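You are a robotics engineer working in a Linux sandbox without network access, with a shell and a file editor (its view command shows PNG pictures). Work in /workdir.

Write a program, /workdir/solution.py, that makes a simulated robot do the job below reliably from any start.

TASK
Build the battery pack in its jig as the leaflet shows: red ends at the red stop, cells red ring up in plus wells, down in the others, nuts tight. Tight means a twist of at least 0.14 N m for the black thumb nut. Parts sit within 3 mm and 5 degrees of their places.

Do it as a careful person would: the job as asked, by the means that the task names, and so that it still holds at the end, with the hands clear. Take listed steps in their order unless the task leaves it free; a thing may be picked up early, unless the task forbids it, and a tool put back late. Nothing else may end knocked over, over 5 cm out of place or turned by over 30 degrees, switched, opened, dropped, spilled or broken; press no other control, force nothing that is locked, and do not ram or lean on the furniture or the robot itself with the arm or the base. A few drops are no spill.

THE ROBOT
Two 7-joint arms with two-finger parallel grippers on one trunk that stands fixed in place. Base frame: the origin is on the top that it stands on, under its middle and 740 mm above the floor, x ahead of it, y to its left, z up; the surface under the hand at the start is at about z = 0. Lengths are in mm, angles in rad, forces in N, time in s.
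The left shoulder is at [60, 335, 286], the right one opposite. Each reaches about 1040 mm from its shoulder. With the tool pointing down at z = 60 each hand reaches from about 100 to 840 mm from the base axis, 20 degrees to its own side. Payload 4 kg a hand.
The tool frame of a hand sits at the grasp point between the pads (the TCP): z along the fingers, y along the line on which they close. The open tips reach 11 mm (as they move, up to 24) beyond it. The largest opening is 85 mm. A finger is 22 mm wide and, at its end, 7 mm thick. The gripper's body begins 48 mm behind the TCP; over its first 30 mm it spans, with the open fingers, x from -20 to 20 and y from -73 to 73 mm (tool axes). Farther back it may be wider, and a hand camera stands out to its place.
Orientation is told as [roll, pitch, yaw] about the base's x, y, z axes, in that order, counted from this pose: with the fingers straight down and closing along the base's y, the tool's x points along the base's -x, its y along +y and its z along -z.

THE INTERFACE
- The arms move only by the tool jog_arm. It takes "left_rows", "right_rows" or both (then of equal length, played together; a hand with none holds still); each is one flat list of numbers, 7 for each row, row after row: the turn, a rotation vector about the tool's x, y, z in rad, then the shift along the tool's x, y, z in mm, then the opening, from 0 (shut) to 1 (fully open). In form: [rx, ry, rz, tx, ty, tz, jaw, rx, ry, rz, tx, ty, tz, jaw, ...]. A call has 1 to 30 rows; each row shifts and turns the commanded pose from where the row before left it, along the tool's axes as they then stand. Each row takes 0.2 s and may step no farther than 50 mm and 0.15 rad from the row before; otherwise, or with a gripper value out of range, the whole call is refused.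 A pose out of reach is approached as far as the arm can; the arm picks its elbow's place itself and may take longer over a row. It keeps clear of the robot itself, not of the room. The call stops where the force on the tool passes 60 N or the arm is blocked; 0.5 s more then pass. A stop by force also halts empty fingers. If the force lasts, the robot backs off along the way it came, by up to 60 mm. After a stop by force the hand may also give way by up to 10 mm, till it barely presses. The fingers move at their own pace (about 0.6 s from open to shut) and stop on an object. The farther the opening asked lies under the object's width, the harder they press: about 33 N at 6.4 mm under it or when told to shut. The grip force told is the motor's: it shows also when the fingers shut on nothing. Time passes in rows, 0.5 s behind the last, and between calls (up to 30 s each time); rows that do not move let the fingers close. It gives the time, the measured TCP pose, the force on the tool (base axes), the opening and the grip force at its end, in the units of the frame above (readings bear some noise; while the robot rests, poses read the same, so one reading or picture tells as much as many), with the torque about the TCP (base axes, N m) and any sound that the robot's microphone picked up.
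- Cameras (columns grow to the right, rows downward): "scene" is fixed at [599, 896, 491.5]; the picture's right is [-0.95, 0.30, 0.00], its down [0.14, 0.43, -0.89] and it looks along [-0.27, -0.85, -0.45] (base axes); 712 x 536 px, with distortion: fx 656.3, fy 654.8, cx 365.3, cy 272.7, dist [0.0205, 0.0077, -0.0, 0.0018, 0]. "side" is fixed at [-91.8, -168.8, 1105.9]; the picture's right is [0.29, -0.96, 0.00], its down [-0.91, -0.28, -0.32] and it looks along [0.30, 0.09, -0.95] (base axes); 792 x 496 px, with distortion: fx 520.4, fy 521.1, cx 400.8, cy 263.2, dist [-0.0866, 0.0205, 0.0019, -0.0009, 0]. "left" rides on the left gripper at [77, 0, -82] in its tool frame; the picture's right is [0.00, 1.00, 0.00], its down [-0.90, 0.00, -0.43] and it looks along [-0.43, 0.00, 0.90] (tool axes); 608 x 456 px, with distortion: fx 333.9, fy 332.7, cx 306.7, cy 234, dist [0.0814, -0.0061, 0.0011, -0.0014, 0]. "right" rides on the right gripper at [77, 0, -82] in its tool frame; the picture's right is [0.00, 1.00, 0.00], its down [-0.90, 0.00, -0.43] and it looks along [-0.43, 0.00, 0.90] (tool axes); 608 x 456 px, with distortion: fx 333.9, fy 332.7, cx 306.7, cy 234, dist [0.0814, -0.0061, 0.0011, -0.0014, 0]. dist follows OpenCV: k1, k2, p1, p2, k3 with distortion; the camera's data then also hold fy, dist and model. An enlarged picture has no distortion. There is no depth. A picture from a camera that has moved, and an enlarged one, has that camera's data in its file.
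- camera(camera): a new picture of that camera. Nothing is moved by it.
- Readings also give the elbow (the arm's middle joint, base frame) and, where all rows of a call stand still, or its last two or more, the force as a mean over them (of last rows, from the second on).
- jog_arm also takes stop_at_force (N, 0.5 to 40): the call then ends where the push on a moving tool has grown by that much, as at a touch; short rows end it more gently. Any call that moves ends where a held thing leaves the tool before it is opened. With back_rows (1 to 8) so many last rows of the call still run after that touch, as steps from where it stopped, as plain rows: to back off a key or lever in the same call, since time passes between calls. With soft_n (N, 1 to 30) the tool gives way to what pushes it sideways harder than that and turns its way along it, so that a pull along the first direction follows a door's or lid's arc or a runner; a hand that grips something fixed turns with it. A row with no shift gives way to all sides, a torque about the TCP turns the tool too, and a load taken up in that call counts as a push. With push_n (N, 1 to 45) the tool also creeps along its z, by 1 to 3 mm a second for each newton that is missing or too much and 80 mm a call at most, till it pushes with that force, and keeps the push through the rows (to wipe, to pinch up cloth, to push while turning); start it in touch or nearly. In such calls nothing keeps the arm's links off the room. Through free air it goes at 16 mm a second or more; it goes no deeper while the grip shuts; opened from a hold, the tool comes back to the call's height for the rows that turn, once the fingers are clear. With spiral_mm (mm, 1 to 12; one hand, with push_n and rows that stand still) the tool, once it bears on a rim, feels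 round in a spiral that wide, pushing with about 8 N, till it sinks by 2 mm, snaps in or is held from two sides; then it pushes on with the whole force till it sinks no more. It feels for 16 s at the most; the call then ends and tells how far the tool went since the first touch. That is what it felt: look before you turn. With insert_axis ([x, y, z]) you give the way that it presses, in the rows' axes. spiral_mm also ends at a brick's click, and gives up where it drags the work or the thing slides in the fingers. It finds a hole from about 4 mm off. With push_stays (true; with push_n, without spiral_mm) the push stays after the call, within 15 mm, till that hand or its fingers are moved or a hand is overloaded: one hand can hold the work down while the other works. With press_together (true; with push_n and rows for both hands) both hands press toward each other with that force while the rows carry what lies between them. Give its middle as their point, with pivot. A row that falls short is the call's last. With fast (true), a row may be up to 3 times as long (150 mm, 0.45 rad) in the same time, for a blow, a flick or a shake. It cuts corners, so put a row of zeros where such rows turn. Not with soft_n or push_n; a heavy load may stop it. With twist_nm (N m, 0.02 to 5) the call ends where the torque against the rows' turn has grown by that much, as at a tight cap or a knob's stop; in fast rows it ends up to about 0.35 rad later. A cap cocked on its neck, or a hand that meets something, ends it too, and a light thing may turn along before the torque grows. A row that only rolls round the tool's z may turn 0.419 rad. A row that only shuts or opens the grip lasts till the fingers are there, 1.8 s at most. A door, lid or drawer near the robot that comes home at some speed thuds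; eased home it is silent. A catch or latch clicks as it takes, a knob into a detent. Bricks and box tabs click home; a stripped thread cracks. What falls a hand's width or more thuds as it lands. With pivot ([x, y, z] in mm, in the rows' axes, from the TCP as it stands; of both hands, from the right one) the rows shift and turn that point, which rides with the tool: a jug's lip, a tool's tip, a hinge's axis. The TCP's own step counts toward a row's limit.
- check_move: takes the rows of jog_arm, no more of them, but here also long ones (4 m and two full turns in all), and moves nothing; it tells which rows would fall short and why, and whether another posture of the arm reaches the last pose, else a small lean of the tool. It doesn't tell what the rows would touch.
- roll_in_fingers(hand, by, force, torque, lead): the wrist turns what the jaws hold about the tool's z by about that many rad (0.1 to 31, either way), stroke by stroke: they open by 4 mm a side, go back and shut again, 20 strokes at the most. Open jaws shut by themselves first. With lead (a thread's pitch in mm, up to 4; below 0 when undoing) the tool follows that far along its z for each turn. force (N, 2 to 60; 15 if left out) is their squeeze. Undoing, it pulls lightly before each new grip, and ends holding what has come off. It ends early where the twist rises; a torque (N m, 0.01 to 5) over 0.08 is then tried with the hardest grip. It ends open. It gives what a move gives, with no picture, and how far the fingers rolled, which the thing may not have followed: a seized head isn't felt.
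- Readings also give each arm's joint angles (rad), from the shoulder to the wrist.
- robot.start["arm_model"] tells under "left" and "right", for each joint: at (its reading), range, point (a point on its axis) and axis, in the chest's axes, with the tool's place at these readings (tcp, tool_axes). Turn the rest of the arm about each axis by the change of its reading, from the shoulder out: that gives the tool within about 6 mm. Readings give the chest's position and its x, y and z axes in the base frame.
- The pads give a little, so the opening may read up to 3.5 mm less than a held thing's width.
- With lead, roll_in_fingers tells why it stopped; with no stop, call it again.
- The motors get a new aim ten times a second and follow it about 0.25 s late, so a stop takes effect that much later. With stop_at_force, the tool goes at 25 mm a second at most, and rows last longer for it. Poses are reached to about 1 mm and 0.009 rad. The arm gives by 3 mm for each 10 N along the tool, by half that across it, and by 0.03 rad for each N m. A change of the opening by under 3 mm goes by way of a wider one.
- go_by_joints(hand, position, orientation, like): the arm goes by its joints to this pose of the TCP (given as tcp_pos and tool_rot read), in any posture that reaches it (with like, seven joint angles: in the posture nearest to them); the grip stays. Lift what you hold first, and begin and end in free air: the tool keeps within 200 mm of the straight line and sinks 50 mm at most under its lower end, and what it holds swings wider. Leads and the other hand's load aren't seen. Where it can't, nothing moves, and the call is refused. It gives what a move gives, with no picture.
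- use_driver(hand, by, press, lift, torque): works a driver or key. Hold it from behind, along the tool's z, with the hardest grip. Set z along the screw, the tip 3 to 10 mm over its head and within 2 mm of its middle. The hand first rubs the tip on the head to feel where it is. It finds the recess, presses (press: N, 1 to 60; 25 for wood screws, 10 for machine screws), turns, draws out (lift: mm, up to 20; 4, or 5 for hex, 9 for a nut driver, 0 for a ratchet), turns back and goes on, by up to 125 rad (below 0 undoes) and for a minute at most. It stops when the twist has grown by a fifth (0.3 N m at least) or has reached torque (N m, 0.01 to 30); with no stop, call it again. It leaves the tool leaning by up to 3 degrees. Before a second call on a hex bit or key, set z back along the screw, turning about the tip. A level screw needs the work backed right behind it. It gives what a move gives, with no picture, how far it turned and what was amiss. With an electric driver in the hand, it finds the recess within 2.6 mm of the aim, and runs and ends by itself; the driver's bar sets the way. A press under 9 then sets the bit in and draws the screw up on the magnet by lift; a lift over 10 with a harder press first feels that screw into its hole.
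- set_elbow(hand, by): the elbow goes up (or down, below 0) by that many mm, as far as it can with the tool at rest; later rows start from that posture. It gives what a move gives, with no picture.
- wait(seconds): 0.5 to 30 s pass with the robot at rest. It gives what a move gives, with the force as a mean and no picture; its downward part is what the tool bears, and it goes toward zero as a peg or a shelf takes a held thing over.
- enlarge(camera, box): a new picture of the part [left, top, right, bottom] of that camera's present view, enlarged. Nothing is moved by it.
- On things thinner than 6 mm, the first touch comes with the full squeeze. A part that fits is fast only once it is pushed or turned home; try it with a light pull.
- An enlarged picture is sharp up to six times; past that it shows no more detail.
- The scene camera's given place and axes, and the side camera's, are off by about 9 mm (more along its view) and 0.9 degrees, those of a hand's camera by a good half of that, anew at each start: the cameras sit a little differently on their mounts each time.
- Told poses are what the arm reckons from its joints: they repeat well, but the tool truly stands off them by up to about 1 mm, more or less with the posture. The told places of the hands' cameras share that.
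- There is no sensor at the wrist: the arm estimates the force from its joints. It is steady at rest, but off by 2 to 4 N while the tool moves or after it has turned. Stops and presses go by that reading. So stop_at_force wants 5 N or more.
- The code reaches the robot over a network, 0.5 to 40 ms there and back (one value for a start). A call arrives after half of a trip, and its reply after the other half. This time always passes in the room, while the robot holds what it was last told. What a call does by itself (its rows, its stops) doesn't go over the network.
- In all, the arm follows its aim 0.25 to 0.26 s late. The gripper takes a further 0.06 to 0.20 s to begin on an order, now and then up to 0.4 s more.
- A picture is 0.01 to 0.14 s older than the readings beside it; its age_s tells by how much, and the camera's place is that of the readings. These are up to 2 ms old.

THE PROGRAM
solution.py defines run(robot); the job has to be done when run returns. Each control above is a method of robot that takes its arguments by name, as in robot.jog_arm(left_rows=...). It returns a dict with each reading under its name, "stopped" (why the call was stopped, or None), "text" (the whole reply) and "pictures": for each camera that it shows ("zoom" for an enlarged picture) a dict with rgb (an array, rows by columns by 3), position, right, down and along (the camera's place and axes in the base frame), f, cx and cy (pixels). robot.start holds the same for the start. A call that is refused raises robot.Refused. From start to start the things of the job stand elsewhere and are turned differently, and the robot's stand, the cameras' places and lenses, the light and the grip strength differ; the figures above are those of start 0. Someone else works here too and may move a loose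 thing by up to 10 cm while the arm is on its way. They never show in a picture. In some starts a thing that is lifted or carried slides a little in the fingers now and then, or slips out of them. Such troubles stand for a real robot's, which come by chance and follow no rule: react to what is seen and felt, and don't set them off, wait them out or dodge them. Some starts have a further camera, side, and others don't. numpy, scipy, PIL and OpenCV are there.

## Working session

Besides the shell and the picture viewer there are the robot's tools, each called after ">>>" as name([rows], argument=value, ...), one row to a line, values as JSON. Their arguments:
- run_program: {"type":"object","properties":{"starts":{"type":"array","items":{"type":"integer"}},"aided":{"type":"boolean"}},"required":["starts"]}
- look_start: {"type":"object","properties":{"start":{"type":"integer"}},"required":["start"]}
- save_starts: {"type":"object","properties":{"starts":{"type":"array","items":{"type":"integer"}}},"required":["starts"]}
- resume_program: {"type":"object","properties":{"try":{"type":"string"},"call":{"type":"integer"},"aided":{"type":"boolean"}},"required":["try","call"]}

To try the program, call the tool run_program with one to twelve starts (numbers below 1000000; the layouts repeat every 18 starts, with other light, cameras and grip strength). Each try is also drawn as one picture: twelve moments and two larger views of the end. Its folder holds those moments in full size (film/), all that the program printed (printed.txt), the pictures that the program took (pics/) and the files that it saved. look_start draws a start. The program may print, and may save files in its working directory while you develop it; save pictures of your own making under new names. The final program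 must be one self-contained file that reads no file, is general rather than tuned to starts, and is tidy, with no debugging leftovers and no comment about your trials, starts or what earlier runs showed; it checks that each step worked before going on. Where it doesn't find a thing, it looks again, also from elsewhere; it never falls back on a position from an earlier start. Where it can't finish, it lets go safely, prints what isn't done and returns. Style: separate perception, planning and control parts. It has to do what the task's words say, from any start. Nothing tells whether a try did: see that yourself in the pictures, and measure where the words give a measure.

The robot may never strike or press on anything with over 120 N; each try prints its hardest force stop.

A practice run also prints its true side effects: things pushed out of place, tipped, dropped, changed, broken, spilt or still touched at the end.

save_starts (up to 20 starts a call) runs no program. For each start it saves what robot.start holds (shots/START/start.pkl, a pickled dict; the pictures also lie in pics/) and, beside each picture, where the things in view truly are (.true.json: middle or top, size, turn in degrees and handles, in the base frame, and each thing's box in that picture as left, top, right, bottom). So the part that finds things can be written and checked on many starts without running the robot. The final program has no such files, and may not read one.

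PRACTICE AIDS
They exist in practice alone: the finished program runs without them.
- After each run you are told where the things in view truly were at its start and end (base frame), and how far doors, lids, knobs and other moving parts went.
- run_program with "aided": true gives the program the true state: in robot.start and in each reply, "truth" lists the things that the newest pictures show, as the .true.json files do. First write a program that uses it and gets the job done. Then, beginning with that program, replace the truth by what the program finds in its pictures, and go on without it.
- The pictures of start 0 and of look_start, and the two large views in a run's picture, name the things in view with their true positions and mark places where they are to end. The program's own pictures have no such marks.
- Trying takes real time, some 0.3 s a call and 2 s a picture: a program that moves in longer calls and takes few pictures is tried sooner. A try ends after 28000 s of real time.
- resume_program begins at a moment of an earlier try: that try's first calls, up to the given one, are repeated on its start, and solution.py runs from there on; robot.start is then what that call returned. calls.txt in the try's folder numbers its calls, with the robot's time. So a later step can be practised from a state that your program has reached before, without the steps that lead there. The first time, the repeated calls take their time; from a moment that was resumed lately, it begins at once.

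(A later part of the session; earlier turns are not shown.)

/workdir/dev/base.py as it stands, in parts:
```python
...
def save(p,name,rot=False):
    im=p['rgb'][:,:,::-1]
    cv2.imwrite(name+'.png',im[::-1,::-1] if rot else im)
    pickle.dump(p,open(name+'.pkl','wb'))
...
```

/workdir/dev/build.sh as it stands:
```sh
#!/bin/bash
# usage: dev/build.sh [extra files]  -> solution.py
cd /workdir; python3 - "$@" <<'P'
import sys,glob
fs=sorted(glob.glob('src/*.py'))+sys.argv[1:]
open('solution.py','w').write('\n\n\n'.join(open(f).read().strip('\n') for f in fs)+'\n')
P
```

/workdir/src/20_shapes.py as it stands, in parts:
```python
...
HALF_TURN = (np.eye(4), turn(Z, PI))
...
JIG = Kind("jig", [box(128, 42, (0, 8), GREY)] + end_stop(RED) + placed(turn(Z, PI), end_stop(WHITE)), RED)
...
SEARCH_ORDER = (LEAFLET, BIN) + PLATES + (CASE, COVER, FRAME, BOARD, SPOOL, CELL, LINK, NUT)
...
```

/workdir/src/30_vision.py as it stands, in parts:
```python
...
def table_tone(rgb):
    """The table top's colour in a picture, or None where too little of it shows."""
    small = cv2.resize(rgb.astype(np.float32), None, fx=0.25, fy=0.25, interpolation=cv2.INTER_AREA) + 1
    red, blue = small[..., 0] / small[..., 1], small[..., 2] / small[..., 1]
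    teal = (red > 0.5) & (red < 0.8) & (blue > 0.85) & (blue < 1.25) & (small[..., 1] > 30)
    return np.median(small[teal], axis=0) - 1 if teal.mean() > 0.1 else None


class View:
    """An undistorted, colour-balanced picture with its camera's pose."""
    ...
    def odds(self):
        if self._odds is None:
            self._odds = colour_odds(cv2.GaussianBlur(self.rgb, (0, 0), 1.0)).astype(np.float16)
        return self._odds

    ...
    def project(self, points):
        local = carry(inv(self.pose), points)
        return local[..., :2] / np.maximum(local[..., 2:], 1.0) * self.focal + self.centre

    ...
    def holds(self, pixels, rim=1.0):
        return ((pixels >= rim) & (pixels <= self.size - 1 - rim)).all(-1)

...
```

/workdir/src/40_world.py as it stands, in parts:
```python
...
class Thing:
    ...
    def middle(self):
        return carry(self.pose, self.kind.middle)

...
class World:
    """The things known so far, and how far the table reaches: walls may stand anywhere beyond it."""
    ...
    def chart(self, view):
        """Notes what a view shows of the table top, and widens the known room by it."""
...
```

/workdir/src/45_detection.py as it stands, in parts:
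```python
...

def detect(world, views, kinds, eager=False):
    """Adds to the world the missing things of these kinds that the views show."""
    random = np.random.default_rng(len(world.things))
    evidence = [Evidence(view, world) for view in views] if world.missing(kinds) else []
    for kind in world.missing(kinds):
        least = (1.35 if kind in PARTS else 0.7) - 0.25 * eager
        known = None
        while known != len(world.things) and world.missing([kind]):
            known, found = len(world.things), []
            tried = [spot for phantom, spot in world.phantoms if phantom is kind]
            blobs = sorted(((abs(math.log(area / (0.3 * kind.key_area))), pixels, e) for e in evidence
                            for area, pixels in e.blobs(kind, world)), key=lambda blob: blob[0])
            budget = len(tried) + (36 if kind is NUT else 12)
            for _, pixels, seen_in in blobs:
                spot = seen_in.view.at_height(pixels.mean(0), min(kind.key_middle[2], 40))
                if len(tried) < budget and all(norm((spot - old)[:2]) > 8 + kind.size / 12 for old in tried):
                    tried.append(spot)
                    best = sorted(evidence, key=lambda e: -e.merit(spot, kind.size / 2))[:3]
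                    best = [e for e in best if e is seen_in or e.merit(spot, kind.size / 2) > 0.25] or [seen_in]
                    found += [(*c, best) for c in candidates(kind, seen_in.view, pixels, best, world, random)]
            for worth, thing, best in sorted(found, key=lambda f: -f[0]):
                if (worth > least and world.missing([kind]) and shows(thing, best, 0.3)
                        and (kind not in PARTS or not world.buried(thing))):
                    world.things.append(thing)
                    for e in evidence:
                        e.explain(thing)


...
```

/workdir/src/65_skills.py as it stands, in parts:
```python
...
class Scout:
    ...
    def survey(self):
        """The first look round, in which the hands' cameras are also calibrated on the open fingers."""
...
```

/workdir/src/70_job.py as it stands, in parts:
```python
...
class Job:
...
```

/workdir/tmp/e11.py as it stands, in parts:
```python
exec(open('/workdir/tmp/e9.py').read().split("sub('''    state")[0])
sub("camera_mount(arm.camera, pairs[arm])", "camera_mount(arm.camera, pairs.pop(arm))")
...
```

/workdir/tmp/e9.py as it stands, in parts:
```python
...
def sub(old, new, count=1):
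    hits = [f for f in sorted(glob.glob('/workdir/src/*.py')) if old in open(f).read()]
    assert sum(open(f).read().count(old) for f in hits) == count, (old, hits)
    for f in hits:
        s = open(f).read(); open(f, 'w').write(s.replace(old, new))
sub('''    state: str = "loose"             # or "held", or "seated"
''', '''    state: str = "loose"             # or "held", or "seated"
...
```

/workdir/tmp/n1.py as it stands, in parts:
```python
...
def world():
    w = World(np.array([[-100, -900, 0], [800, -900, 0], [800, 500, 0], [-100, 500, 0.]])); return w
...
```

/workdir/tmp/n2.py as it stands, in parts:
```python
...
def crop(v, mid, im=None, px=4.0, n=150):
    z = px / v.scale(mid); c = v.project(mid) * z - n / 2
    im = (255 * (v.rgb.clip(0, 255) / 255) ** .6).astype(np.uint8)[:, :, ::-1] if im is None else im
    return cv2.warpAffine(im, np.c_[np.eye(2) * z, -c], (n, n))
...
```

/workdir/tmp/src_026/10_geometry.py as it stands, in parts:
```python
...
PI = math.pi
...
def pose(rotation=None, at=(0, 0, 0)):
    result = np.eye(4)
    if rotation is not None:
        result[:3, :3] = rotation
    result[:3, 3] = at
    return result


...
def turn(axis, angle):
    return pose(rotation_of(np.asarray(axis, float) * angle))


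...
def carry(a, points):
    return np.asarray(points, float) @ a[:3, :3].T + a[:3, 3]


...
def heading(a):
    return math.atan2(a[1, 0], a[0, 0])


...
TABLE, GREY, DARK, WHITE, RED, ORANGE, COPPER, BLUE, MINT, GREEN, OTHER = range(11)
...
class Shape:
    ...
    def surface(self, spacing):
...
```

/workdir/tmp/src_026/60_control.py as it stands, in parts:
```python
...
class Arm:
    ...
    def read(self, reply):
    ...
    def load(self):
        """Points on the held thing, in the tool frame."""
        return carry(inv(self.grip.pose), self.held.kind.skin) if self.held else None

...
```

>>> run_program(starts=[90,110,129,148,169,188,208])

```text
start 90: the program ran to its end; ended at 1460 s after 807 calls; force stops 0; side effects: none; picture: runs/028_start90/film.png
truly, at the start (base frame, mm): cell case middle [502.0, -379.0, 58.0], turned -161.0 degrees; white cell frame middle [473.0, -58.0, 9.0], turned 77.0 degrees; green balance board middle [291.0, -301.0, 23.0], turned 78.0 degrees; blue pack cover middle [148.0, -220.0, 14.0], turned 174.0 degrees; red-ringed cell middle [415.0, 370.0, 41.0], turned -109.0 degrees; red-ringed cell middle [415.0, 289.0, 41.0], turned 49.0 degrees; red-ringed cell middle [395.0, 200.0, 41.0], turned -90.0 degrees; red-ringed cell middle [570.0, 433.0, 35.0], turned -140.0 degrees; red-ringed cell middle [489.0, 116.0, 35.0], turned 41.0 degrees; red-ringed cell middle [494.0, 190.0, 41.0], turned 39.0 degrees; orange cell link middle [205.0, 372.0, 10.0], turned 6.0 degrees; orange cell link middle [329.0, 411.0, 7.0], turned -28.0 degrees; orange cell link middle [459.0, 414.0, 7.0], turned -158.0 degrees; black thumb nut middle [140.0, 175.0, 6.0], turned -28.0 degrees; black thumb nut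 middle [192.0, 28.0, 6.0], turned 50.0 degrees; cell holder middle [360.0, 270.0, 11.0], turned -90.0 degrees
truly, at the end (base frame, mm): cell case middle [360.0, -10.0, 62.0], turned -90.0 degrees; white cell frame middle [360.0, -10.0, 77.0], turned 90.0 degrees; green balance board middle [360.0, -10.0, 101.0], turned -90.0 degrees; blue pack cover middle [360.0, -10.0, 99.0], turned -90.0 degrees; red-ringed cell middle [361.0, 52.0, 47.0], turned -27.0 degrees; red-ringed cell middle [360.0, -48.0, 47.0], turned -52.0 degrees; red-ringed cell middle [360.0, 3.0, 47.0], turned -81.0 degrees; red-ringed cell middle [360.0, -73.0, 47.0], turned 75.0 degrees; red-ringed cell middle [360.0, -23.0, 47.0], turned 13.0 degrees; red-ringed cell middle [360.0, 27.0, 47.0], turned 2.0 degrees; orange cell link middle [361.0, 40.0, 89.0], turned 90.0 degrees; orange cell link middle [360.0, -11.0, 89.0], turned -90.0 degrees; orange cell link middle [360.0, -61.0, 89.0], turned 90.0 degrees; black thumb nut middle [360.0, -94.0, 114.0], turned -65.0 degrees; black thumb nut middle [360.0, 74.0, 115.0], turned -133.0 degrees
The pack is built and both nuts are tight.

start 110: the program ran to its end; ended at 1492 s after 830 calls; force stops 0; side effects: none; picture: runs/028_start110/film.png
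truly, at the start (base frame, mm): cell case middle [475.0, -125.0, 54.0], turned -146.0 degrees; white cell frame middle [456.0, -372.0, 15.0], turned -13.0 degrees; green balance board middle [319.0, -316.0, 23.0], turned 90.0 degrees; blue pack cover middle [206.0, -137.0, 13.0], turned 138.0 degrees; red-ringed cell middle [425.0, 342.0, 41.0], turned -74.0 degrees; red-ringed cell middle [316.0, 243.0, 41.0], turned -169.0 degrees; red-ringed cell middle [255.0, 18.0, 35.0], turned -175.0 degrees; red-ringed cell middle [474.0, 311.0, 41.0], turned -101.0 degrees; red-ringed cell middle [467.0, 265.0, 41.0], turned -89.0 degrees; red-ringed cell middle [468.0, 195.0, 41.0], turned -89.0 degrees; orange cell link middle [481.0, 433.0, 7.0], turned -107.0 degrees; orange cell link middle [495.0, 3.0, 7.0], turned 5.0 degrees; orange cell link middle [404.0, 161.0, 13.0], turned -35.0 degrees; black thumb nut middle [121.0, 255.0, 6.0], turned -92.0 degrees; black thumb nut middle [179.0, 251.0, 6.0], turned -71.0 degrees; cell holder middle [362.0, 264.0, 11.0], turned -89.0 degrees
truly, at the end (base frame, mm): cell case middle [360.0, -10.0, 62.0], turned -90.0 degrees; white cell frame middle [360.0, -10.0, 77.0], turned 90.0 degrees; green balance board middle [360.0, -10.0, 101.0], turned -90.0 degrees; blue pack cover middle [360.0, -10.0, 99.0], turned 90.0 degrees; red-ringed cell middle [360.0, 28.0, 47.0], turned -137.0 degrees; red-ringed cell middle [360.0, 53.0, 47.0], turned -85.0 degrees; red-ringed cell middle [360.0, -72.0, 47.0], turned -155.0 degrees; red-ringed cell middle [360.0, -22.0, 47.0], turned 124.0 degrees; red-ringed cell middle [360.0, -47.0, 47.0], turned 48.0 degrees; red-ringed cell middle [360.0, 3.0, 47.0], turned -26.0 degrees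; orange cell link middle [360.0, -10.0, 89.0], turned 90.0 degrees; orange cell link middle [360.0, -60.0, 89.0], turned -91.0 degrees; orange cell link middle [360.0, 40.0, 89.0], turned -91.0 degrees; black thumb nut middle [360.0, 74.0, 115.0], turned -99.0 degrees; black thumb nut middle [360.0, -94.0, 115.0], turned -4.0 degrees
The pack is built and both nuts are tight.

start 129: the program ran to its end; ended at 1644 s after 979 calls; force stops 0; side effects: none; picture: runs/028_start129/film.png
truly, at the start (base frame, mm): cell case middle [518.0, -243.0, 59.0], turned -145.0 degrees; white cell frame middle [431.0, -40.0, 13.0], turned 56.0 degrees; green balance board middle [325.0, -202.0, 23.0], turned 85.0 degrees; blue pack cover middle [183.0, -227.0, 15.0], turned -5.0 degrees; red-ringed cell middle [312.0, 434.0, 41.0], turned 177.0 degrees; red-ringed cell middle [446.0, 345.0, 41.0], turned -138.0 degrees; red-ringed cell middle [298.0, 250.0, 15.0], turned -141.0 degrees; red-ringed cell middle [493.0, 467.0, 41.0], turned -124.0 degrees; red-ringed cell middle [551.0, 349.0, 10.0], turned 91.0 degrees; red-ringed cell middle [462.0, 210.0, 35.0], turned -163.0 degrees; orange cell link middle [596.0, 459.0, 7.0], turned -120.0 degrees; orange cell link middle [128.0, 404.0, 7.0], turned 165.0 degrees; orange cell link middle [113.0, 127.0, 7.0], turned 135.0 degrees; black thumb nut middle [170.0, 333.0, 6.0], turned -32.0 degrees; black thumb nut middle [201.0, 218.0, 6.0], turned 14.0 degrees; pack parts holder middle [359.0, -205.0, 9.0], turned -95.0 degrees
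truly, at the end (base frame, mm): cell case middle [360.0, 90.0, 62.0], turned -90.0 degrees; white cell frame middle [360.0, 90.0, 77.0], turned 90.0 degrees; green balance board middle [359.0, 90.0, 101.0], turned -90.0 degrees; blue pack cover middle [360.0, 91.0, 99.0], turned 90.0 degrees; red-ringed cell middle [360.0, 53.0, 47.0], turned -61.0 degrees; red-ringed cell middle [360.0, 78.0, 47.0], turned 153.0 degrees; red-ringed cell middle [360.0, 103.0, 47.0], turned -168.0 degrees; red-ringed cell middle [360.0, 128.0, 47.0], turned 173.0 degrees; red-ringed cell middle [360.0, 153.0, 47.0], turned -34.0 degrees; red-ringed cell middle [359.0, 28.0, 47.0], turned 123.0 degrees; orange cell link middle [360.0, 40.0, 89.0], turned 90.0 degrees; orange cell link middle [360.0, 141.0, 89.0], turned 89.0 degrees; orange cell link middle [360.0, 90.0, 89.0], turned -90.0 degrees; black thumb nut middle [360.0, 174.0, 115.0], turned -89.0 degrees; black thumb nut middle [360.0, 6.0, 115.0], turned -135.0 degrees
link 2: the cell link slipped from the right hand
link 3: the left arm fell short
link 3: the left arm was stopped on its way
the nut at the white end: the thumb nut slipped from the right hand
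The pack is built and both nuts are tight.

start 148: the program ran to its end; ended at 1447 s after 840 calls; force stops 0; side effects: none; picture: runs/028_start148/film.png
truly, at the start (base frame, mm): cell case middle [497.0, -141.0, 58.0], turned -20.0 degrees; white cell frame middle [485.0, 118.0, 9.0], turned -72.0 degrees; green balance board middle [285.0, -129.0, 23.0], turned 92.0 degrees; blue pack cover middle [101.0, 146.0, 10.0], turned -108.0 degrees; red-ringed cell middle [283.0, 524.0, 41.0], turned -112.0 degrees; red-ringed cell middle [309.0, 457.0, 41.0], turned 78.0 degrees; red-ringed cell middle [352.0, 433.0, 41.0], turned -157.0 degrees; red-ringed cell middle [459.0, 618.0, 11.0], turned 1.0 degrees; red-ringed cell middle [465.0, 470.0, 41.0], turned -90.0 degrees; red-ringed cell middle [436.0, 317.0, 11.0], turned -178.0 degrees; orange cell link middle [169.0, 361.0, 7.0], turned 170.0 degrees; orange cell link middle [598.0, 482.0, 7.0], turned 175.0 degrees; orange cell link middle [486.0, 263.0, 7.0], turned 98.0 degrees; black thumb nut middle [138.0, 545.0, 6.0], turned -27.0 degrees; black thumb nut middle [280.0, 302.0, 6.0], turned -148.0 degrees; cell holder middle [360.0, 470.0, 11.0], turned -90.0 degrees
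truly, at the end (base frame, mm): cell case middle [360.0, 190.0, 62.0], turned 90.0 degrees; white cell frame middle [361.0, 191.0, 77.0], turned -90.0 degrees; green balance board middle [360.0, 191.0, 101.0], turned 90.0 degrees; blue pack cover middle [361.0, 191.0, 99.0], turned -90.0 degrees; red-ringed cell middle [360.0, 153.0, 47.0], turned -156.0 degrees; red-ringed cell middle [360.0, 128.0, 47.0], turned -34.0 degrees; red-ringed cell middle [360.0, 203.0, 47.0], turned 156.0 degrees; red-ringed cell middle [360.0, 178.0, 47.0], turned 96.0 degrees; red-ringed cell middle [360.0, 253.0, 47.0], turned -51.0 degrees; red-ringed cell middle [361.0, 228.0, 47.0], turned 124.0 degrees; orange cell link middle [360.0, 141.0, 89.0], turned -90.0 degrees; orange cell link middle [361.0, 190.0, 89.0], turned 90.0 degrees; orange cell link middle [361.0, 240.0, 89.0], turned 90.0 degrees; black thumb nut middle [360.0, 106.0, 115.0], turned -160.0 degrees; black thumb nut middle [360.0, 274.0, 115.0], turned -17.0 degrees
link 3: the fingers met something on the way to the cell link
the cover: the fingers did not shut on the pack cover
the cover: the pack cover is not where it was
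The pack is built and both nuts are tight.

start 169: the program ran to its end; ended at 1472 s after 837 calls; force stops 0; side effects: none; picture: runs/028_start169/film.png
truly, at the start (base frame, mm): cell case middle [493.0, -315.0, 60.0], turned -93.0 degrees; white cell frame middle [421.0, -311.0, 15.0], turned -93.0 degrees; green balance board middle [349.0, -308.0, 23.0], turned 87.0 degrees; blue pack cover middle [220.0, -221.0, 15.0], turned -176.0 degrees; red-ringed cell middle [410.0, 384.0, 41.0], turned -152.0 degrees; red-ringed cell middle [385.0, 283.0, 41.0], turned -99.0 degrees; red-ringed cell middle [425.0, 229.0, 41.0], turned 66.0 degrees; red-ringed cell middle [620.0, 254.0, 35.0], turned -79.0 degrees; red-ringed cell middle [454.0, 273.0, 41.0], turned -99.0 degrees; red-ringed cell middle [575.0, 234.0, 35.0], turned -104.0 degrees; orange cell link middle [244.0, 263.0, 13.0], turned -149.0 degrees; orange cell link middle [371.0, 15.0, 15.0], turned -63.0 degrees; orange cell link middle [64.0, 140.0, 7.0], turned 85.0 degrees; black thumb nut middle [309.0, 339.0, 12.0], turned -90.0 degrees; black thumb nut middle [214.0, 62.0, 6.0], turned -48.0 degrees; cell holder middle [350.0, 289.0, 11.0], turned -99.0 degrees
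truly, at the end (base frame, mm): cell case middle [360.0, -10.0, 62.0], turned -90.0 degrees; white cell frame middle [360.0, -10.0, 77.0], turned -90.0 degrees; green balance board middle [360.0, -10.0, 101.0], turned -90.0 degrees; blue pack cover middle [360.0, -10.0, 99.0], turned -90.0 degrees; red-ringed cell middle [360.0, 3.0, 47.0], turned -132.0 degrees; red-ringed cell middle [361.0, 53.0, 47.0], turned -58.0 degrees; red-ringed cell middle [360.0, 28.0, 47.0], turned 10.0 degrees; red-ringed cell middle [360.0, -72.0, 47.0], turned 165.0 degrees; red-ringed cell middle [360.0, -47.0, 47.0], turned 39.0 degrees; red-ringed cell middle [360.0, -22.0, 47.0], turned 172.0 degrees; orange cell link middle [361.0, -10.0, 89.0], turned -91.0 degrees; orange cell link middle [360.0, -60.0, 89.0], turned -91.0 degrees; orange cell link middle [361.0, 41.0, 89.0], turned -90.0 degrees; black thumb nut middle [360.0, 74.0, 115.0], turned -63.0 degrees; black thumb nut middle [360.0, -94.0, 115.0], turned -47.0 degrees
the case in the jig: the cell case is not where it was
The pack is built and both nuts are tight.

start 188: the program ran to its end; ended at 1512 s after 856 calls; force stops 0; side effects: none; picture: runs/028_start188/film.png
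truly, at the start (base frame, mm): cell case middle [430.0, -331.0, 60.0], turned 13.0 degrees; white cell frame middle [100.0, -79.0, 9.0], turned 89.0 degrees; green balance board middle [293.0, -249.0, 23.0], turned 90.0 degrees; blue pack cover middle [219.0, -249.0, 16.0], turned -90.0 degrees; red-ringed cell middle [321.0, 377.0, 41.0], turned 103.0 degrees; red-ringed cell middle [308.0, 322.0, 41.0], turned -165.0 degrees; red-ringed cell middle [300.0, 254.0, 41.0], turned -118.0 degrees; red-ringed cell middle [408.0, 478.0, 35.0], turned 96.0 degrees; red-ringed cell middle [446.0, 343.0, 41.0], turned -88.0 degrees; red-ringed cell middle [451.0, 260.0, 41.0], turned -98.0 degrees; orange cell link middle [225.0, 193.0, 11.0], turned 73.0 degrees; orange cell link middle [416.0, 85.0, 7.0], turned -130.0 degrees; orange cell link middle [209.0, 57.0, 7.0], turned 89.0 degrees; black thumb nut middle [120.0, 382.0, 6.0], turned 167.0 degrees; black thumb nut middle [225.0, 251.0, 12.0], turned 164.0 degrees; pack parts holder middle [327.0, -250.0, 9.0], turned -90.0 degrees
truly, at the end (base frame, mm): cell case middle [310.0, 40.0, 62.0], turned -90.0 degrees; white cell frame middle [310.0, 40.0, 77.0], turned 90.0 degrees; green balance board middle [310.0, 40.0, 101.0], turned -90.0 degrees; blue pack cover middle [310.0, 40.0, 99.0], turned -90.0 degrees; red-ringed cell middle [310.0, 103.0, 47.0], turned 27.0 degrees; red-ringed cell middle [310.0, 53.0, 47.0], turned -169.0 degrees; red-ringed cell middle [311.0, 3.0, 47.0], turned 113.0 degrees; red-ringed cell middle [310.0, 78.0, 47.0], turned 10.0 degrees; red-ringed cell middle [310.0, 28.0, 47.0], turned -151.0 degrees; red-ringed cell middle [311.0, -22.0, 47.0], turned 172.0 degrees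; orange cell link middle [310.0, 40.0, 89.0], turned 90.0 degrees; orange cell link middle [311.0, -10.0, 89.0], turned -90.0 degrees; orange cell link middle [311.0, 91.0, 89.0], turned 90.0 degrees; black thumb nut middle [310.0, 124.0, 114.0], turned -78.0 degrees; black thumb nut middle [310.0, -44.0, 115.0], turned -169.0 degrees
the cover: the fingers met something on the way to the pack cover
the cover: the pack cover is not where it was
the nut at the white end: the thumb nut slipped from the left hand
The pack is built and both nuts are tight.

start 208: the program ran to its end; ended at 1588 s after 912 calls; force stops 0; side effects: none; picture: runs/028_start208/film.png
truly, at the start (base frame, mm): cell case middle [158.0, -187.0, 59.0], turned 136.0 degrees; white cell frame middle [360.0, -224.0, 15.0], turned -93.0 degrees; green balance board middle [288.0, -220.0, 23.0], turned 87.0 degrees; blue pack cover middle [221.0, 64.0, 10.0], turned 115.0 degrees; red-ringed cell middle [384.0, 543.0, 10.0], turned 0.0 degrees; red-ringed cell middle [409.0, 366.0, 41.0], turned 44.0 degrees; red-ringed cell middle [381.0, 249.0, 35.0], turned 100.0 degrees; red-ringed cell middle [476.0, 431.0, 41.0], turned -63.0 degrees; red-ringed cell middle [506.0, 373.0, 41.0], turned 59.0 degrees; red-ringed cell middle [527.0, 133.0, 35.0], turned -166.0 degrees; orange cell link middle [464.0, 242.0, 7.0], turned -24.0 degrees; orange cell link middle [363.0, 112.0, 15.0], turned -13.0 degrees; orange cell link middle [482.0, 154.0, 7.0], turned -115.0 degrees; black thumb nut middle [209.0, 238.0, 6.0], turned -12.0 degrees; black thumb nut middle [439.0, 142.0, 6.0], turned -127.0 degrees; pack parts holder middle [322.0, -222.0, 9.0], turned -93.0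 degrees
truly, at the end (base frame, mm): cell case middle [360.0, 90.0, 62.0], turned -90.0 degrees; white cell frame middle [360.0, 90.0, 77.0], turned -90.0 degrees; green balance board middle [360.0, 90.0, 101.0], turned -90.0 degrees; blue pack cover middle [360.0, 90.0, 99.0], turned 90.0 degrees; red-ringed cell middle [360.0, 152.0, 47.0], turned 78.0 degrees; red-ringed cell middle [360.0, 27.0, 47.0], turned 17.0 degrees; red-ringed cell middle [360.0, 127.0, 47.0], turned 70.0 degrees; red-ringed cell middle [360.0, 52.0, 47.0], turned 35.0 degrees; red-ringed cell middle [360.0, 77.0, 47.0], turned 15.0 degrees; red-ringed cell middle [360.0, 102.0, 47.0], turned -120.0 degrees; orange cell link middle [360.0, 40.0, 89.0], turned -91.0 degrees; orange cell link middle [360.0, 139.0, 89.0], turned -90.0 degrees; orange cell link middle [360.0, 90.0, 89.0], turned -90.0 degrees; black thumb nut middle [360.0, 174.0, 115.0], turned 164.0 degrees; black thumb nut middle [360.0, 6.0, 115.0], turned 147.0 degrees
link 2: the cell link slipped from the left hand
link 3: the thumb nut slipped from the left hand
The pack is built and both nuts are tight.
```

```bash
cd /workdir; sort -k2 -n tmp/mem.txt | tail -2; cmp solution.py tmp/solution_clean_028.py && echo same; python3 - <<'E'
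import glob,json,os
from PIL import Image, ImageDraw
runs=sorted(glob.glob('runs/028_*'))
print(os.listdir(runs[0]), sorted(os.listdir(runs[0]+'/pics'))[-12:])
W=Image.new('RGB',(4*456,4*342))
for i,r in enumerate(runs):
    ps=sorted(glob.glob(r+'/pics/*zoom*.png'))
    if not ps: continue
    for k,p in enumerate((ps[int(len(ps)*0.56)],ps[-1])):
        im=Image.open(p).convert('RGB').resize((456,342)); ImageDraw.Draw(im).text((4,4),r[5:]+' '+os.path.basename(p),fill='yellow')
        n=2*i+k; W.paste(im,(n%4*456,n//4*342))
W.save('tmp/b.png')
E
```

```text
02:00:27 3183 801 8.64
01:59:56 3232 752 7.66
same
['film', 'calls.txt', 'solution.py', 'printed.txt', 'pics', 'film.png'] ['825_zoom.json', '825_zoom.png', '826_zoom.json', '826_zoom.png', '827_zoom.json', '827_zoom.png', '845_zoom.json', '845_zoom.png', '860_zoom.json', '860_zoom.png', '876_zoom.json', '876_zoom.png']
```

View /workdir/tmp/b.png

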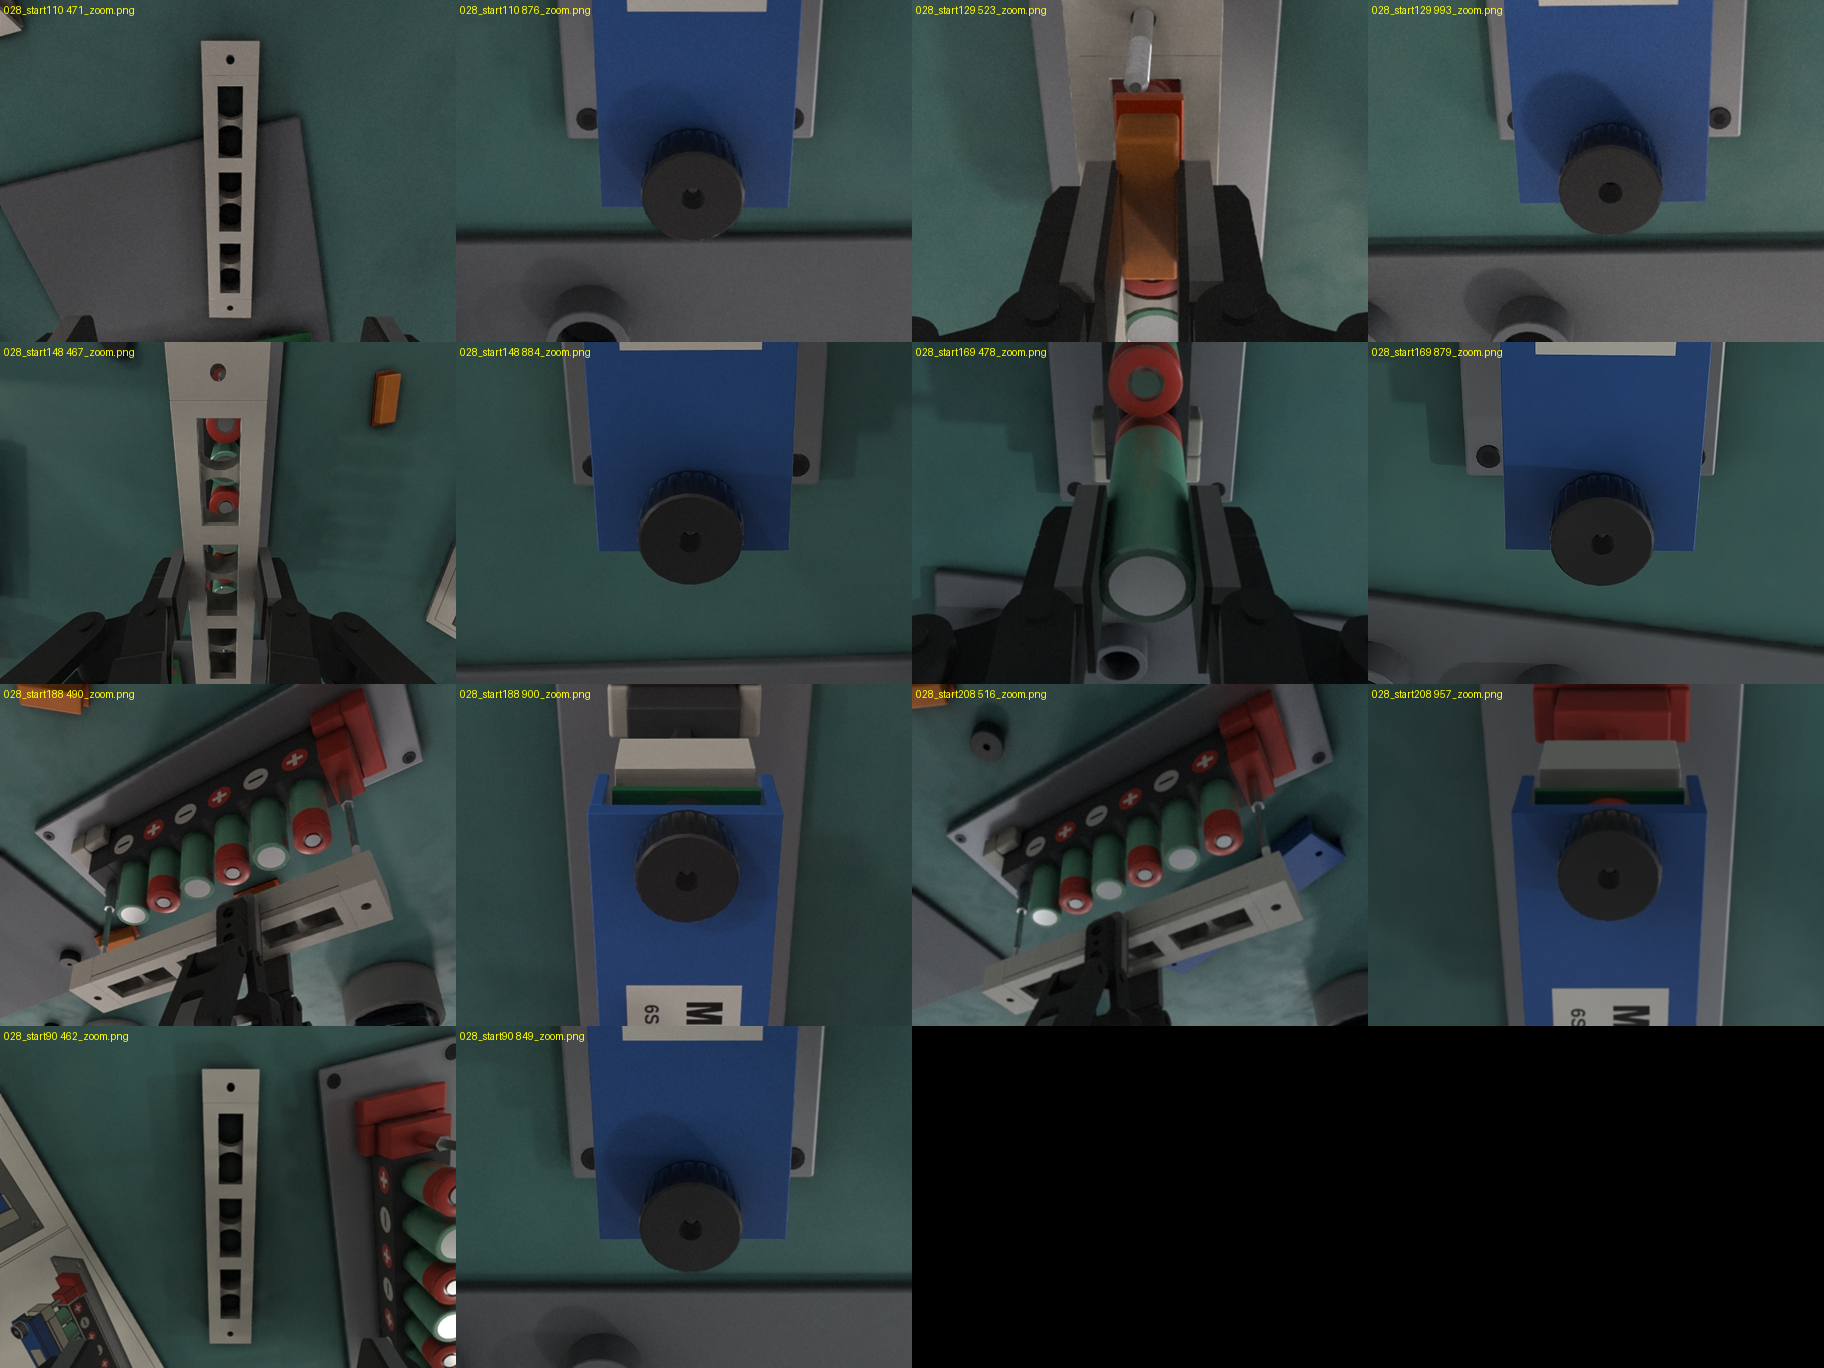

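View /workdir/runs/028_start148/film.png

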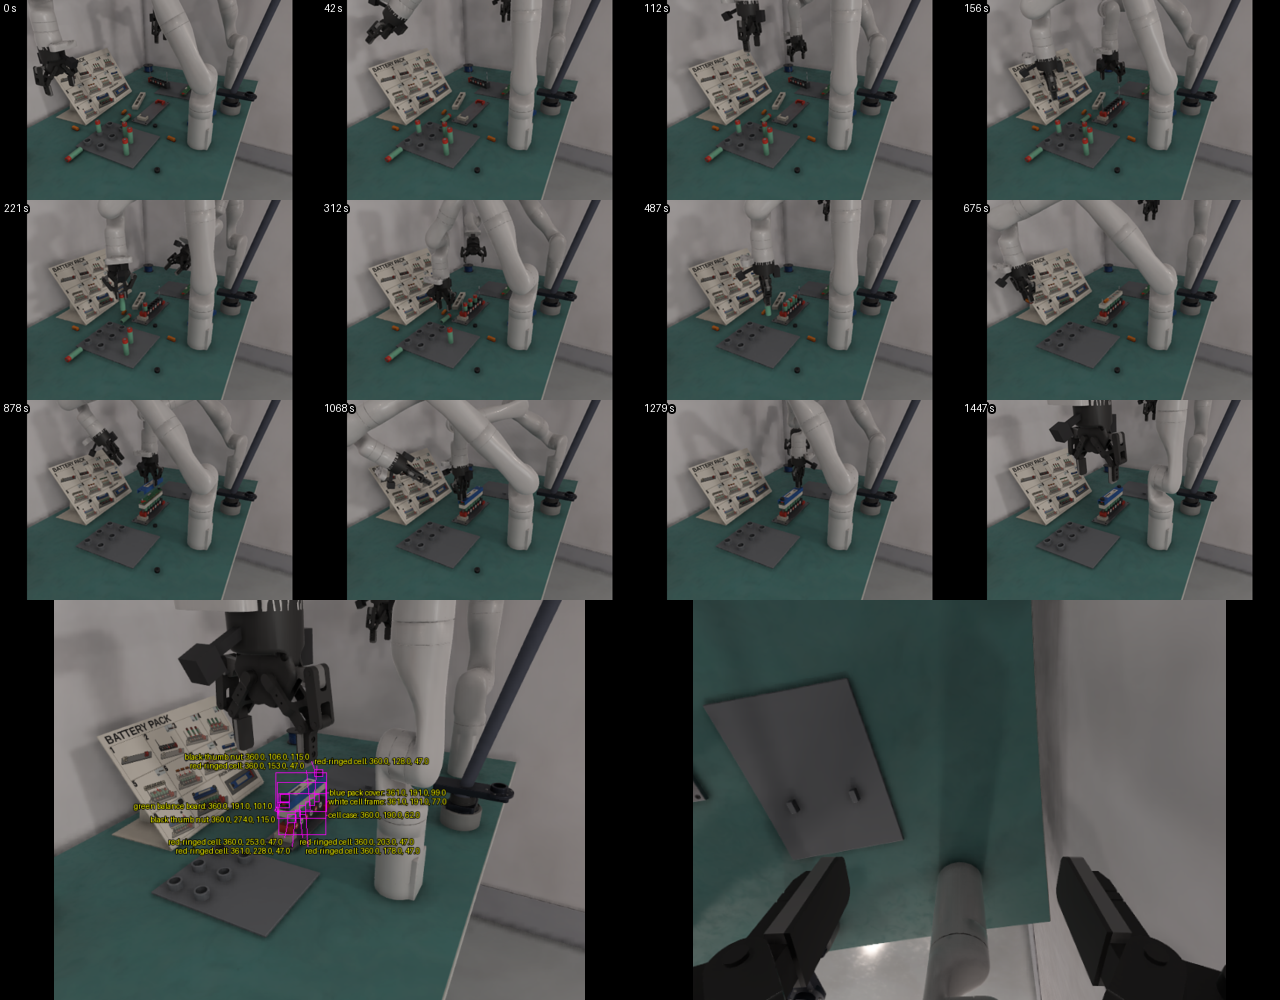

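```bash
cd /workdir; ls runs/028_start148/film; python3 - <<'E'
import glob,os
from PIL import Image, ImageDraw
r='runs/028_start148'
fs=sorted(glob.glob(r+'/film/*'))
W=Image.new('RGB',(4*456,3*342))
for n,f in enumerate((fs[0],fs[3],fs[7],fs[11])):
    im=Image.open(f).convert('RGB'); w,h=im.size
    W.paste(im.crop((int(w*.32),int(h*.38),int(w*.62),int(h*.68))).resize((456,342),Image.LANCZOS),(n*456,0))
ps=sorted(glob.glob(r+'/pics/*zoom*.png')); ps=[p for p in ps if 60<int(os.path.basename(p)[:3])<135][:8]
for n,p in enumerate(ps):
    im=Image.open(p).convert('RGB').resize((456,342)); ImageDraw.Draw(im).text((4,4),os.path.basename(p),fill='yellow'); W.paste(im,(n%4*456,342+n//4*342))
W.save('tmp/b.png')
E
grep -n "^JIG =" -A8 src/20_shapes.py; grep -n "^CASE =" -A8 src/20_shapes.py
```

```text
00_0s.png
01_42s.png
02_112s.png
03_156s.png
04_221s.png
05_312s.png
06_487s.png
07_675s.png
08_878s.png
09_1068s.png
10_1279s.png
11_1447s.png
162:JIG = Kind("jig", [box(128, 42, (0, 8), GREY)] + end_stop(RED) + placed(turn(Z, PI), end_stop(WHITE)), RED)
163-
164-CASE = Kind("cell case", [box((-93, 76), 16, (0, 36), DARK), box((76, 93), 16, (0, 4), DARK),
165-                          box((76, 93), 16, (4, 36), RED)] + post(POST_X) + post(-POST_X)
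166-            + [spot((x, 0, 36), Z, 10.75, OTHER) for x in WELL_X]
167-            + [spot((x, 16 * side, 23.5), side * Y, 8.1, WHITE if k % 2 else RED)
168-               for k, x in enumerate(WELL_X) for side in (1, -1)], RED, ups=(Z, Y, -Y))
169-CASE.pinched(Z, Y, 32, (17, 23), ALONG).pinched(Y, Z, 36, (12,), ALONG).pinched(-Y, Z, 36, (12,), ALONG)
170-
164:CASE = Kind("cell case", [box((-93, 76), 16, (0, 36), DARK), box((76, 93), 16, (0, 4), DARK),
165-                          box((76, 93), 16, (4, 36), RED)] + post(POST_X) + post(-POST_X)
166-            + [spot((x, 0, 36), Z, 10.75, OTHER) for x in WELL_X]
167-            + [spot((x, 16 * side, 23.5), side * Y, 8.1, WHITE if k % 2 else RED)
168-               for k, x in enumerate(WELL_X) for side in (1, -1)], RED, ups=(Z, Y, -Y))
169-CASE.pinched(Z, Y, 32, (17, 23), ALONG).pinched(Y, Z, 36, (12,), ALONG).pinched(-Y, Z, 36, (12,), ALONG)
170-
171-CELL = Kind("cell", [peg(0, 0, (0, 56), 10.5, MINT), peg(0, 0, (56, 70), 10.5, RED),
172-                     peg(0, 0, (70, 70.5), 3.9, WHITE), spot((0, 0, 0), -Z, 8.0, OTHER)],
```

View /workdir/tmp/b.png

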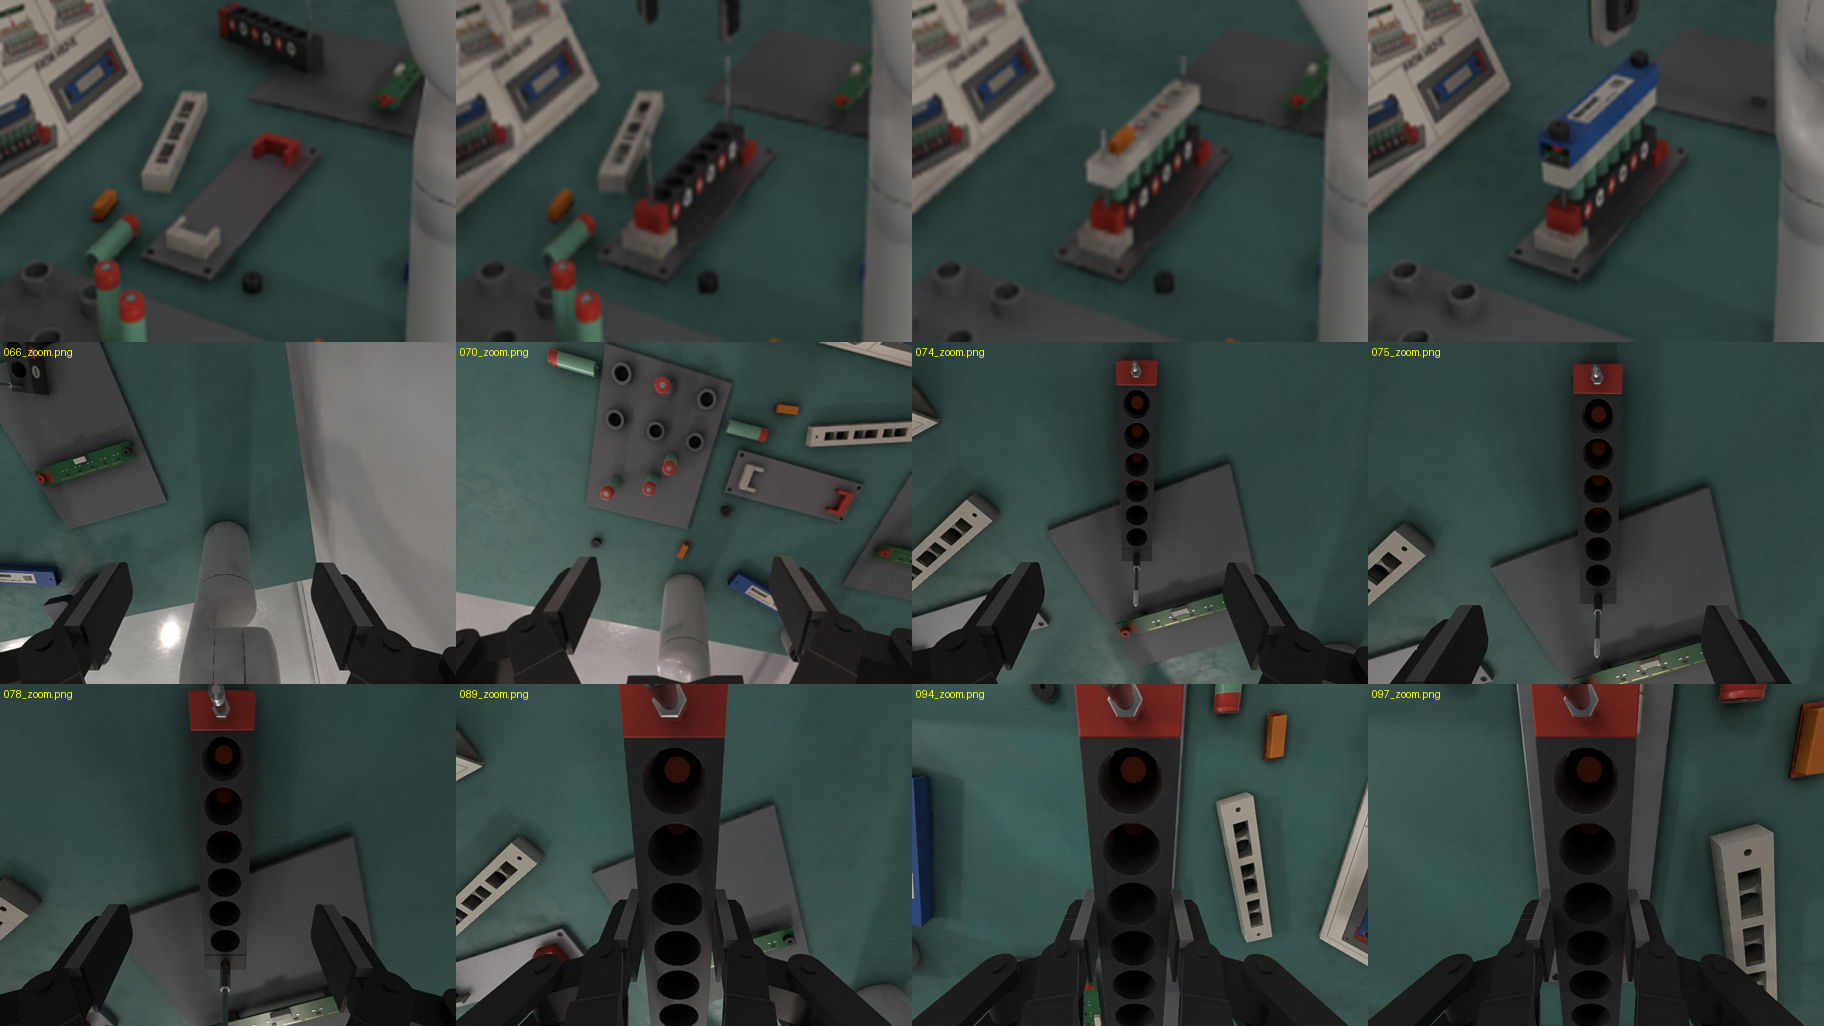

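```bash
cd /workdir; export OMP_NUM_THREADS=1; cat > tmp/e12.py <<'E'
exec(open('/workdir/tmp/e9.py').read().split("sub('''    state")[0])
sub('''def detect(world, views, kinds, eager=False):
''', '''def redness(where, views):
    """How much red the views show where the jig at that pose has its red stop."""
    stop, total = carry(where, JIG.surface.points[JIG.surface.colours == RED]), 0.0
    for view in views:
        pixels = view.project(stop)
        columns, rows = np.round(pixels[view.holds(pixels)]).astype(int).T
        total += view.odds[rows, columns, RED].sum(dtype=float) / len(stop)
    return total


def right_way_round(where, views):
    """The jig's pose with its red stop at the redder end; its edges do not tell the ends apart."""
    return max((where @ twin for twin in HALF_TURN), key=lambda trial: redness(trial, views))


def detect(world, views, kinds, eager=False):
''')
sub('''                    world.things.append(thing)
                    for e in evidence:
''', '''                    if kind is JIG:
                        thing.pose = right_way_round(thing.pose, views)
                    world.things.append(thing)
                    for e in evidence:
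''')
E
python3 tmp/e12.py; cat > tmp/j.py <<'E'
exec(open('/workdir/dev/off.py').read())
import sys
_rw=right_way_round
def right_way_round(w,views):
    r=_rw(w,views); print('  found heading %.0f'%math.degrees(heading(w)),w[:2,3].round(),'red %.2f other %.2f'%(redness(w,views),redness(w@turn(Z,PI),views)),'-> %.0f'%math.degrees(heading(r)),flush=True); return r
_ap=appraise
def appraise(t,s,e,w):
    r=_ap(t,s,e,w)
    if t.kind is JIG and r>.7 and '-v' in sys.argv: print('   cand',t.pose[:2,3].round(),'%.0f'%math.degrees(heading(t.pose)),'score %.2f worth %.2f'%(s,r),len(e))
    return r
for run in [a for a in sys.argv[1:] if a[0]!='-']:
    views=[]; W=World(np.array([[60,335,0],[60,-335,0],[0,0,0.]]))
    for f in sorted(glob.glob(f'/workdir/runs/{run}/pics/*.json'),key=lambda f:int(os.path.basename(f).split('_')[0]))[:60]:
        d=json.load(open(f)); n=os.path.basename(f)
        if 'zoom' not in n or abs(d['f']-334)>25: continue
        if d['position'][2]<400: break
        d['rgb']=cv2.imread(f[:-4]+'png')[...,::-1]; t=table_tone(d['rgb'])
        if t is None: continue
        v=View(d,t); W.chart(v); views.append(v)
    print(run,len(views),flush=True); detect(W,views,SEARCH_ORDER[:5])
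E
python3 -c "
import json;d=json.load(open('runs/028_start148/pics/066_zoom.json'));print(d)"; (timeout 100 python3 tmp/j.py 028_start90 028_start110 028_start129 028_start169 > tmp/y1.txt 2>&1 &); timeout 100 python3 tmp/j.py 028_start148 028_start188 028_start208 -v; sleep 5; cat tmp/y1.txt
```

```text
{'position': [329.9, -401.8, 470.0], 'right': [-0.2564, -0.9666, 0.0007], 'down': [-0.8749, 0.2324, 0.425], 'along': [-0.411, 0.1084, -0.9052], 'f': 343.0, 'cx': 305.4, 'cy': 233.2, 'age_s': 0.118}
028_start148 14
   cand [357. 186.] -90 score 1.14 worth 1.95 3
   cand [357. 246.] 90 score 0.40 worth 0.89 3
  found heading -90 [357. 186.] red 3.55 other 0.00 -> -90
028_start188 14
   cand [310.  41.] -90 score 1.20 worth 1.77 3
   cand [312. 115.] 89 score 0.43 worth 0.94 3
  found heading -90 [310.  41.] red 3.13 other 0.00 -> -90
028_start208 15
   cand [359.  92.] -90 score 1.22 worth 1.72 3
   cand [360.  91.] 90 score 0.70 worth 1.43 3
   cand [360.  91.] 90 score 0.71 worth 1.46 3
   cand [361.  92.] 89 score 1.22 worth 1.45 3
  found heading -90 [359.  92.] red 3.12 other 0.00 -> -90
028_start90 14
  found heading -90 [357. -16.] red 2.81 other 0.00 -> -90
028_start110 14
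  found heading -90 [361.  -8.] red 2.75 other 0.00 -> -90
028_start129 13
  found heading -90 [362.  80.] red 2.95 other 0.00 -> -90
028_start169 15
```

```bash
cd /workdir; cat > dev/exp_jig.py <<'E'
_rw = right_way_round
def right_way_round(w, views):
    r = _rw(w, views); print('found heading %.0f' % math.degrees(heading(w)), w[:2, 3].round(), 'red %.2f other %.2f' % (redness(w, views), redness(w @ turn(Z, PI), views)), len(views), '-> %.0f' % math.degrees(heading(r))); return r
_ap = appraise
def appraise(t, s, e, w):
    r = _ap(t, s, e, w)
    if t.kind is JIG and r > .7: print('cand', t.pose[:2, 3].round(), '%.0f' % math.degrees(heading(t.pose)), 'score %.2f worth %.2f' % (s, r), len(e))
    return r
def run(robot):
    job = Job(robot); job.scout.survey()
    print([(t.kind.name, t.middle.round().tolist(), round(math.degrees(heading(t.pose)))) for t in job.world.things])
E
dev/build.sh dev/exp_jig.py; sed -n 58,100p src/40_world.py
```

```text
    def loose(self, kind=None):
        return [t for t in self.things if t.kind in PARTS and t.state == "loose" and kind in (None, t.kind)]

    def missing(self, kinds=PARTS):
        return [kind for kind in kinds if len(self.of(kind)) < kind.count]

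    def standing(self, without=()):
        return [thing for thing in self.things if thing.state != "held" and thing not in without]

    def solids(self, without=()):
        return [solid for thing in self.standing(without) for solid in placed(thing.pose, thing.kind.solids)]

    def seat(self, slot):
        return self.of(slot.base)[0].pose @ slot.seat

    def base(self, slot):
        """What a slot's part is set on: those things, and their shape as one."""
        first = self.of(slot.base)[0]
        things = [first] + [t for t in self.things if t.state == "seated" and t not in (first, slot.thing)
                            and first.kind is CASE]
        return things, Shape(s for t in things for s in placed(inv(first.pose) @ t.pose, t.kind.solids))

    def place_base(self, slot, where):
        """Corrects the pose of a slot's base, and of all that sits on it."""
        things = self.base(slot)[0]
        change = where @ inv(things[0].pose)
        for thing in things:
            thing.pose = change @ thing.pose

    def add_board_rest(self):
        """A board that lies high over the parts holder hides the rest under it."""
        for board in self.of(BOARD):
            if 13 < board.pose[2, 3] < 24 and board.pose[2, 2] > 0.99 and not self.of(BOARD_REST):
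                under = shift(board.pose[:3, 3] * [1, 1, 0]) @ turn(Z, heading(board.pose))
                self.things.append(Thing(BOARD_REST, under))

    def levels(self, view, pixel):
        """The heights on which a thing seen at a pixel may lie."""
        ray = view.rays([pixel])
        reach = Shape(self.solids()).cast(view.eye, ray)[0][0]
        top = view.eye[2] + reach * ray[0, 2] if reach < np.inf else 0
        return [0, 7] + [top] * bool(14 < top < 130)
```

>>> resume_program(try="028_start148", call=0)

```text
refused: call: 1 to 839 in that try
```

```bash
cd /workdir; head -5 runs/028_start148/calls.txt | cut -c1-200
```

```text
1 1.4 s jog_arm
2 2.3 s jog_arm
3 3.3 s wait
4 3.3 s enlarge
5 3.5 s enlarge
```

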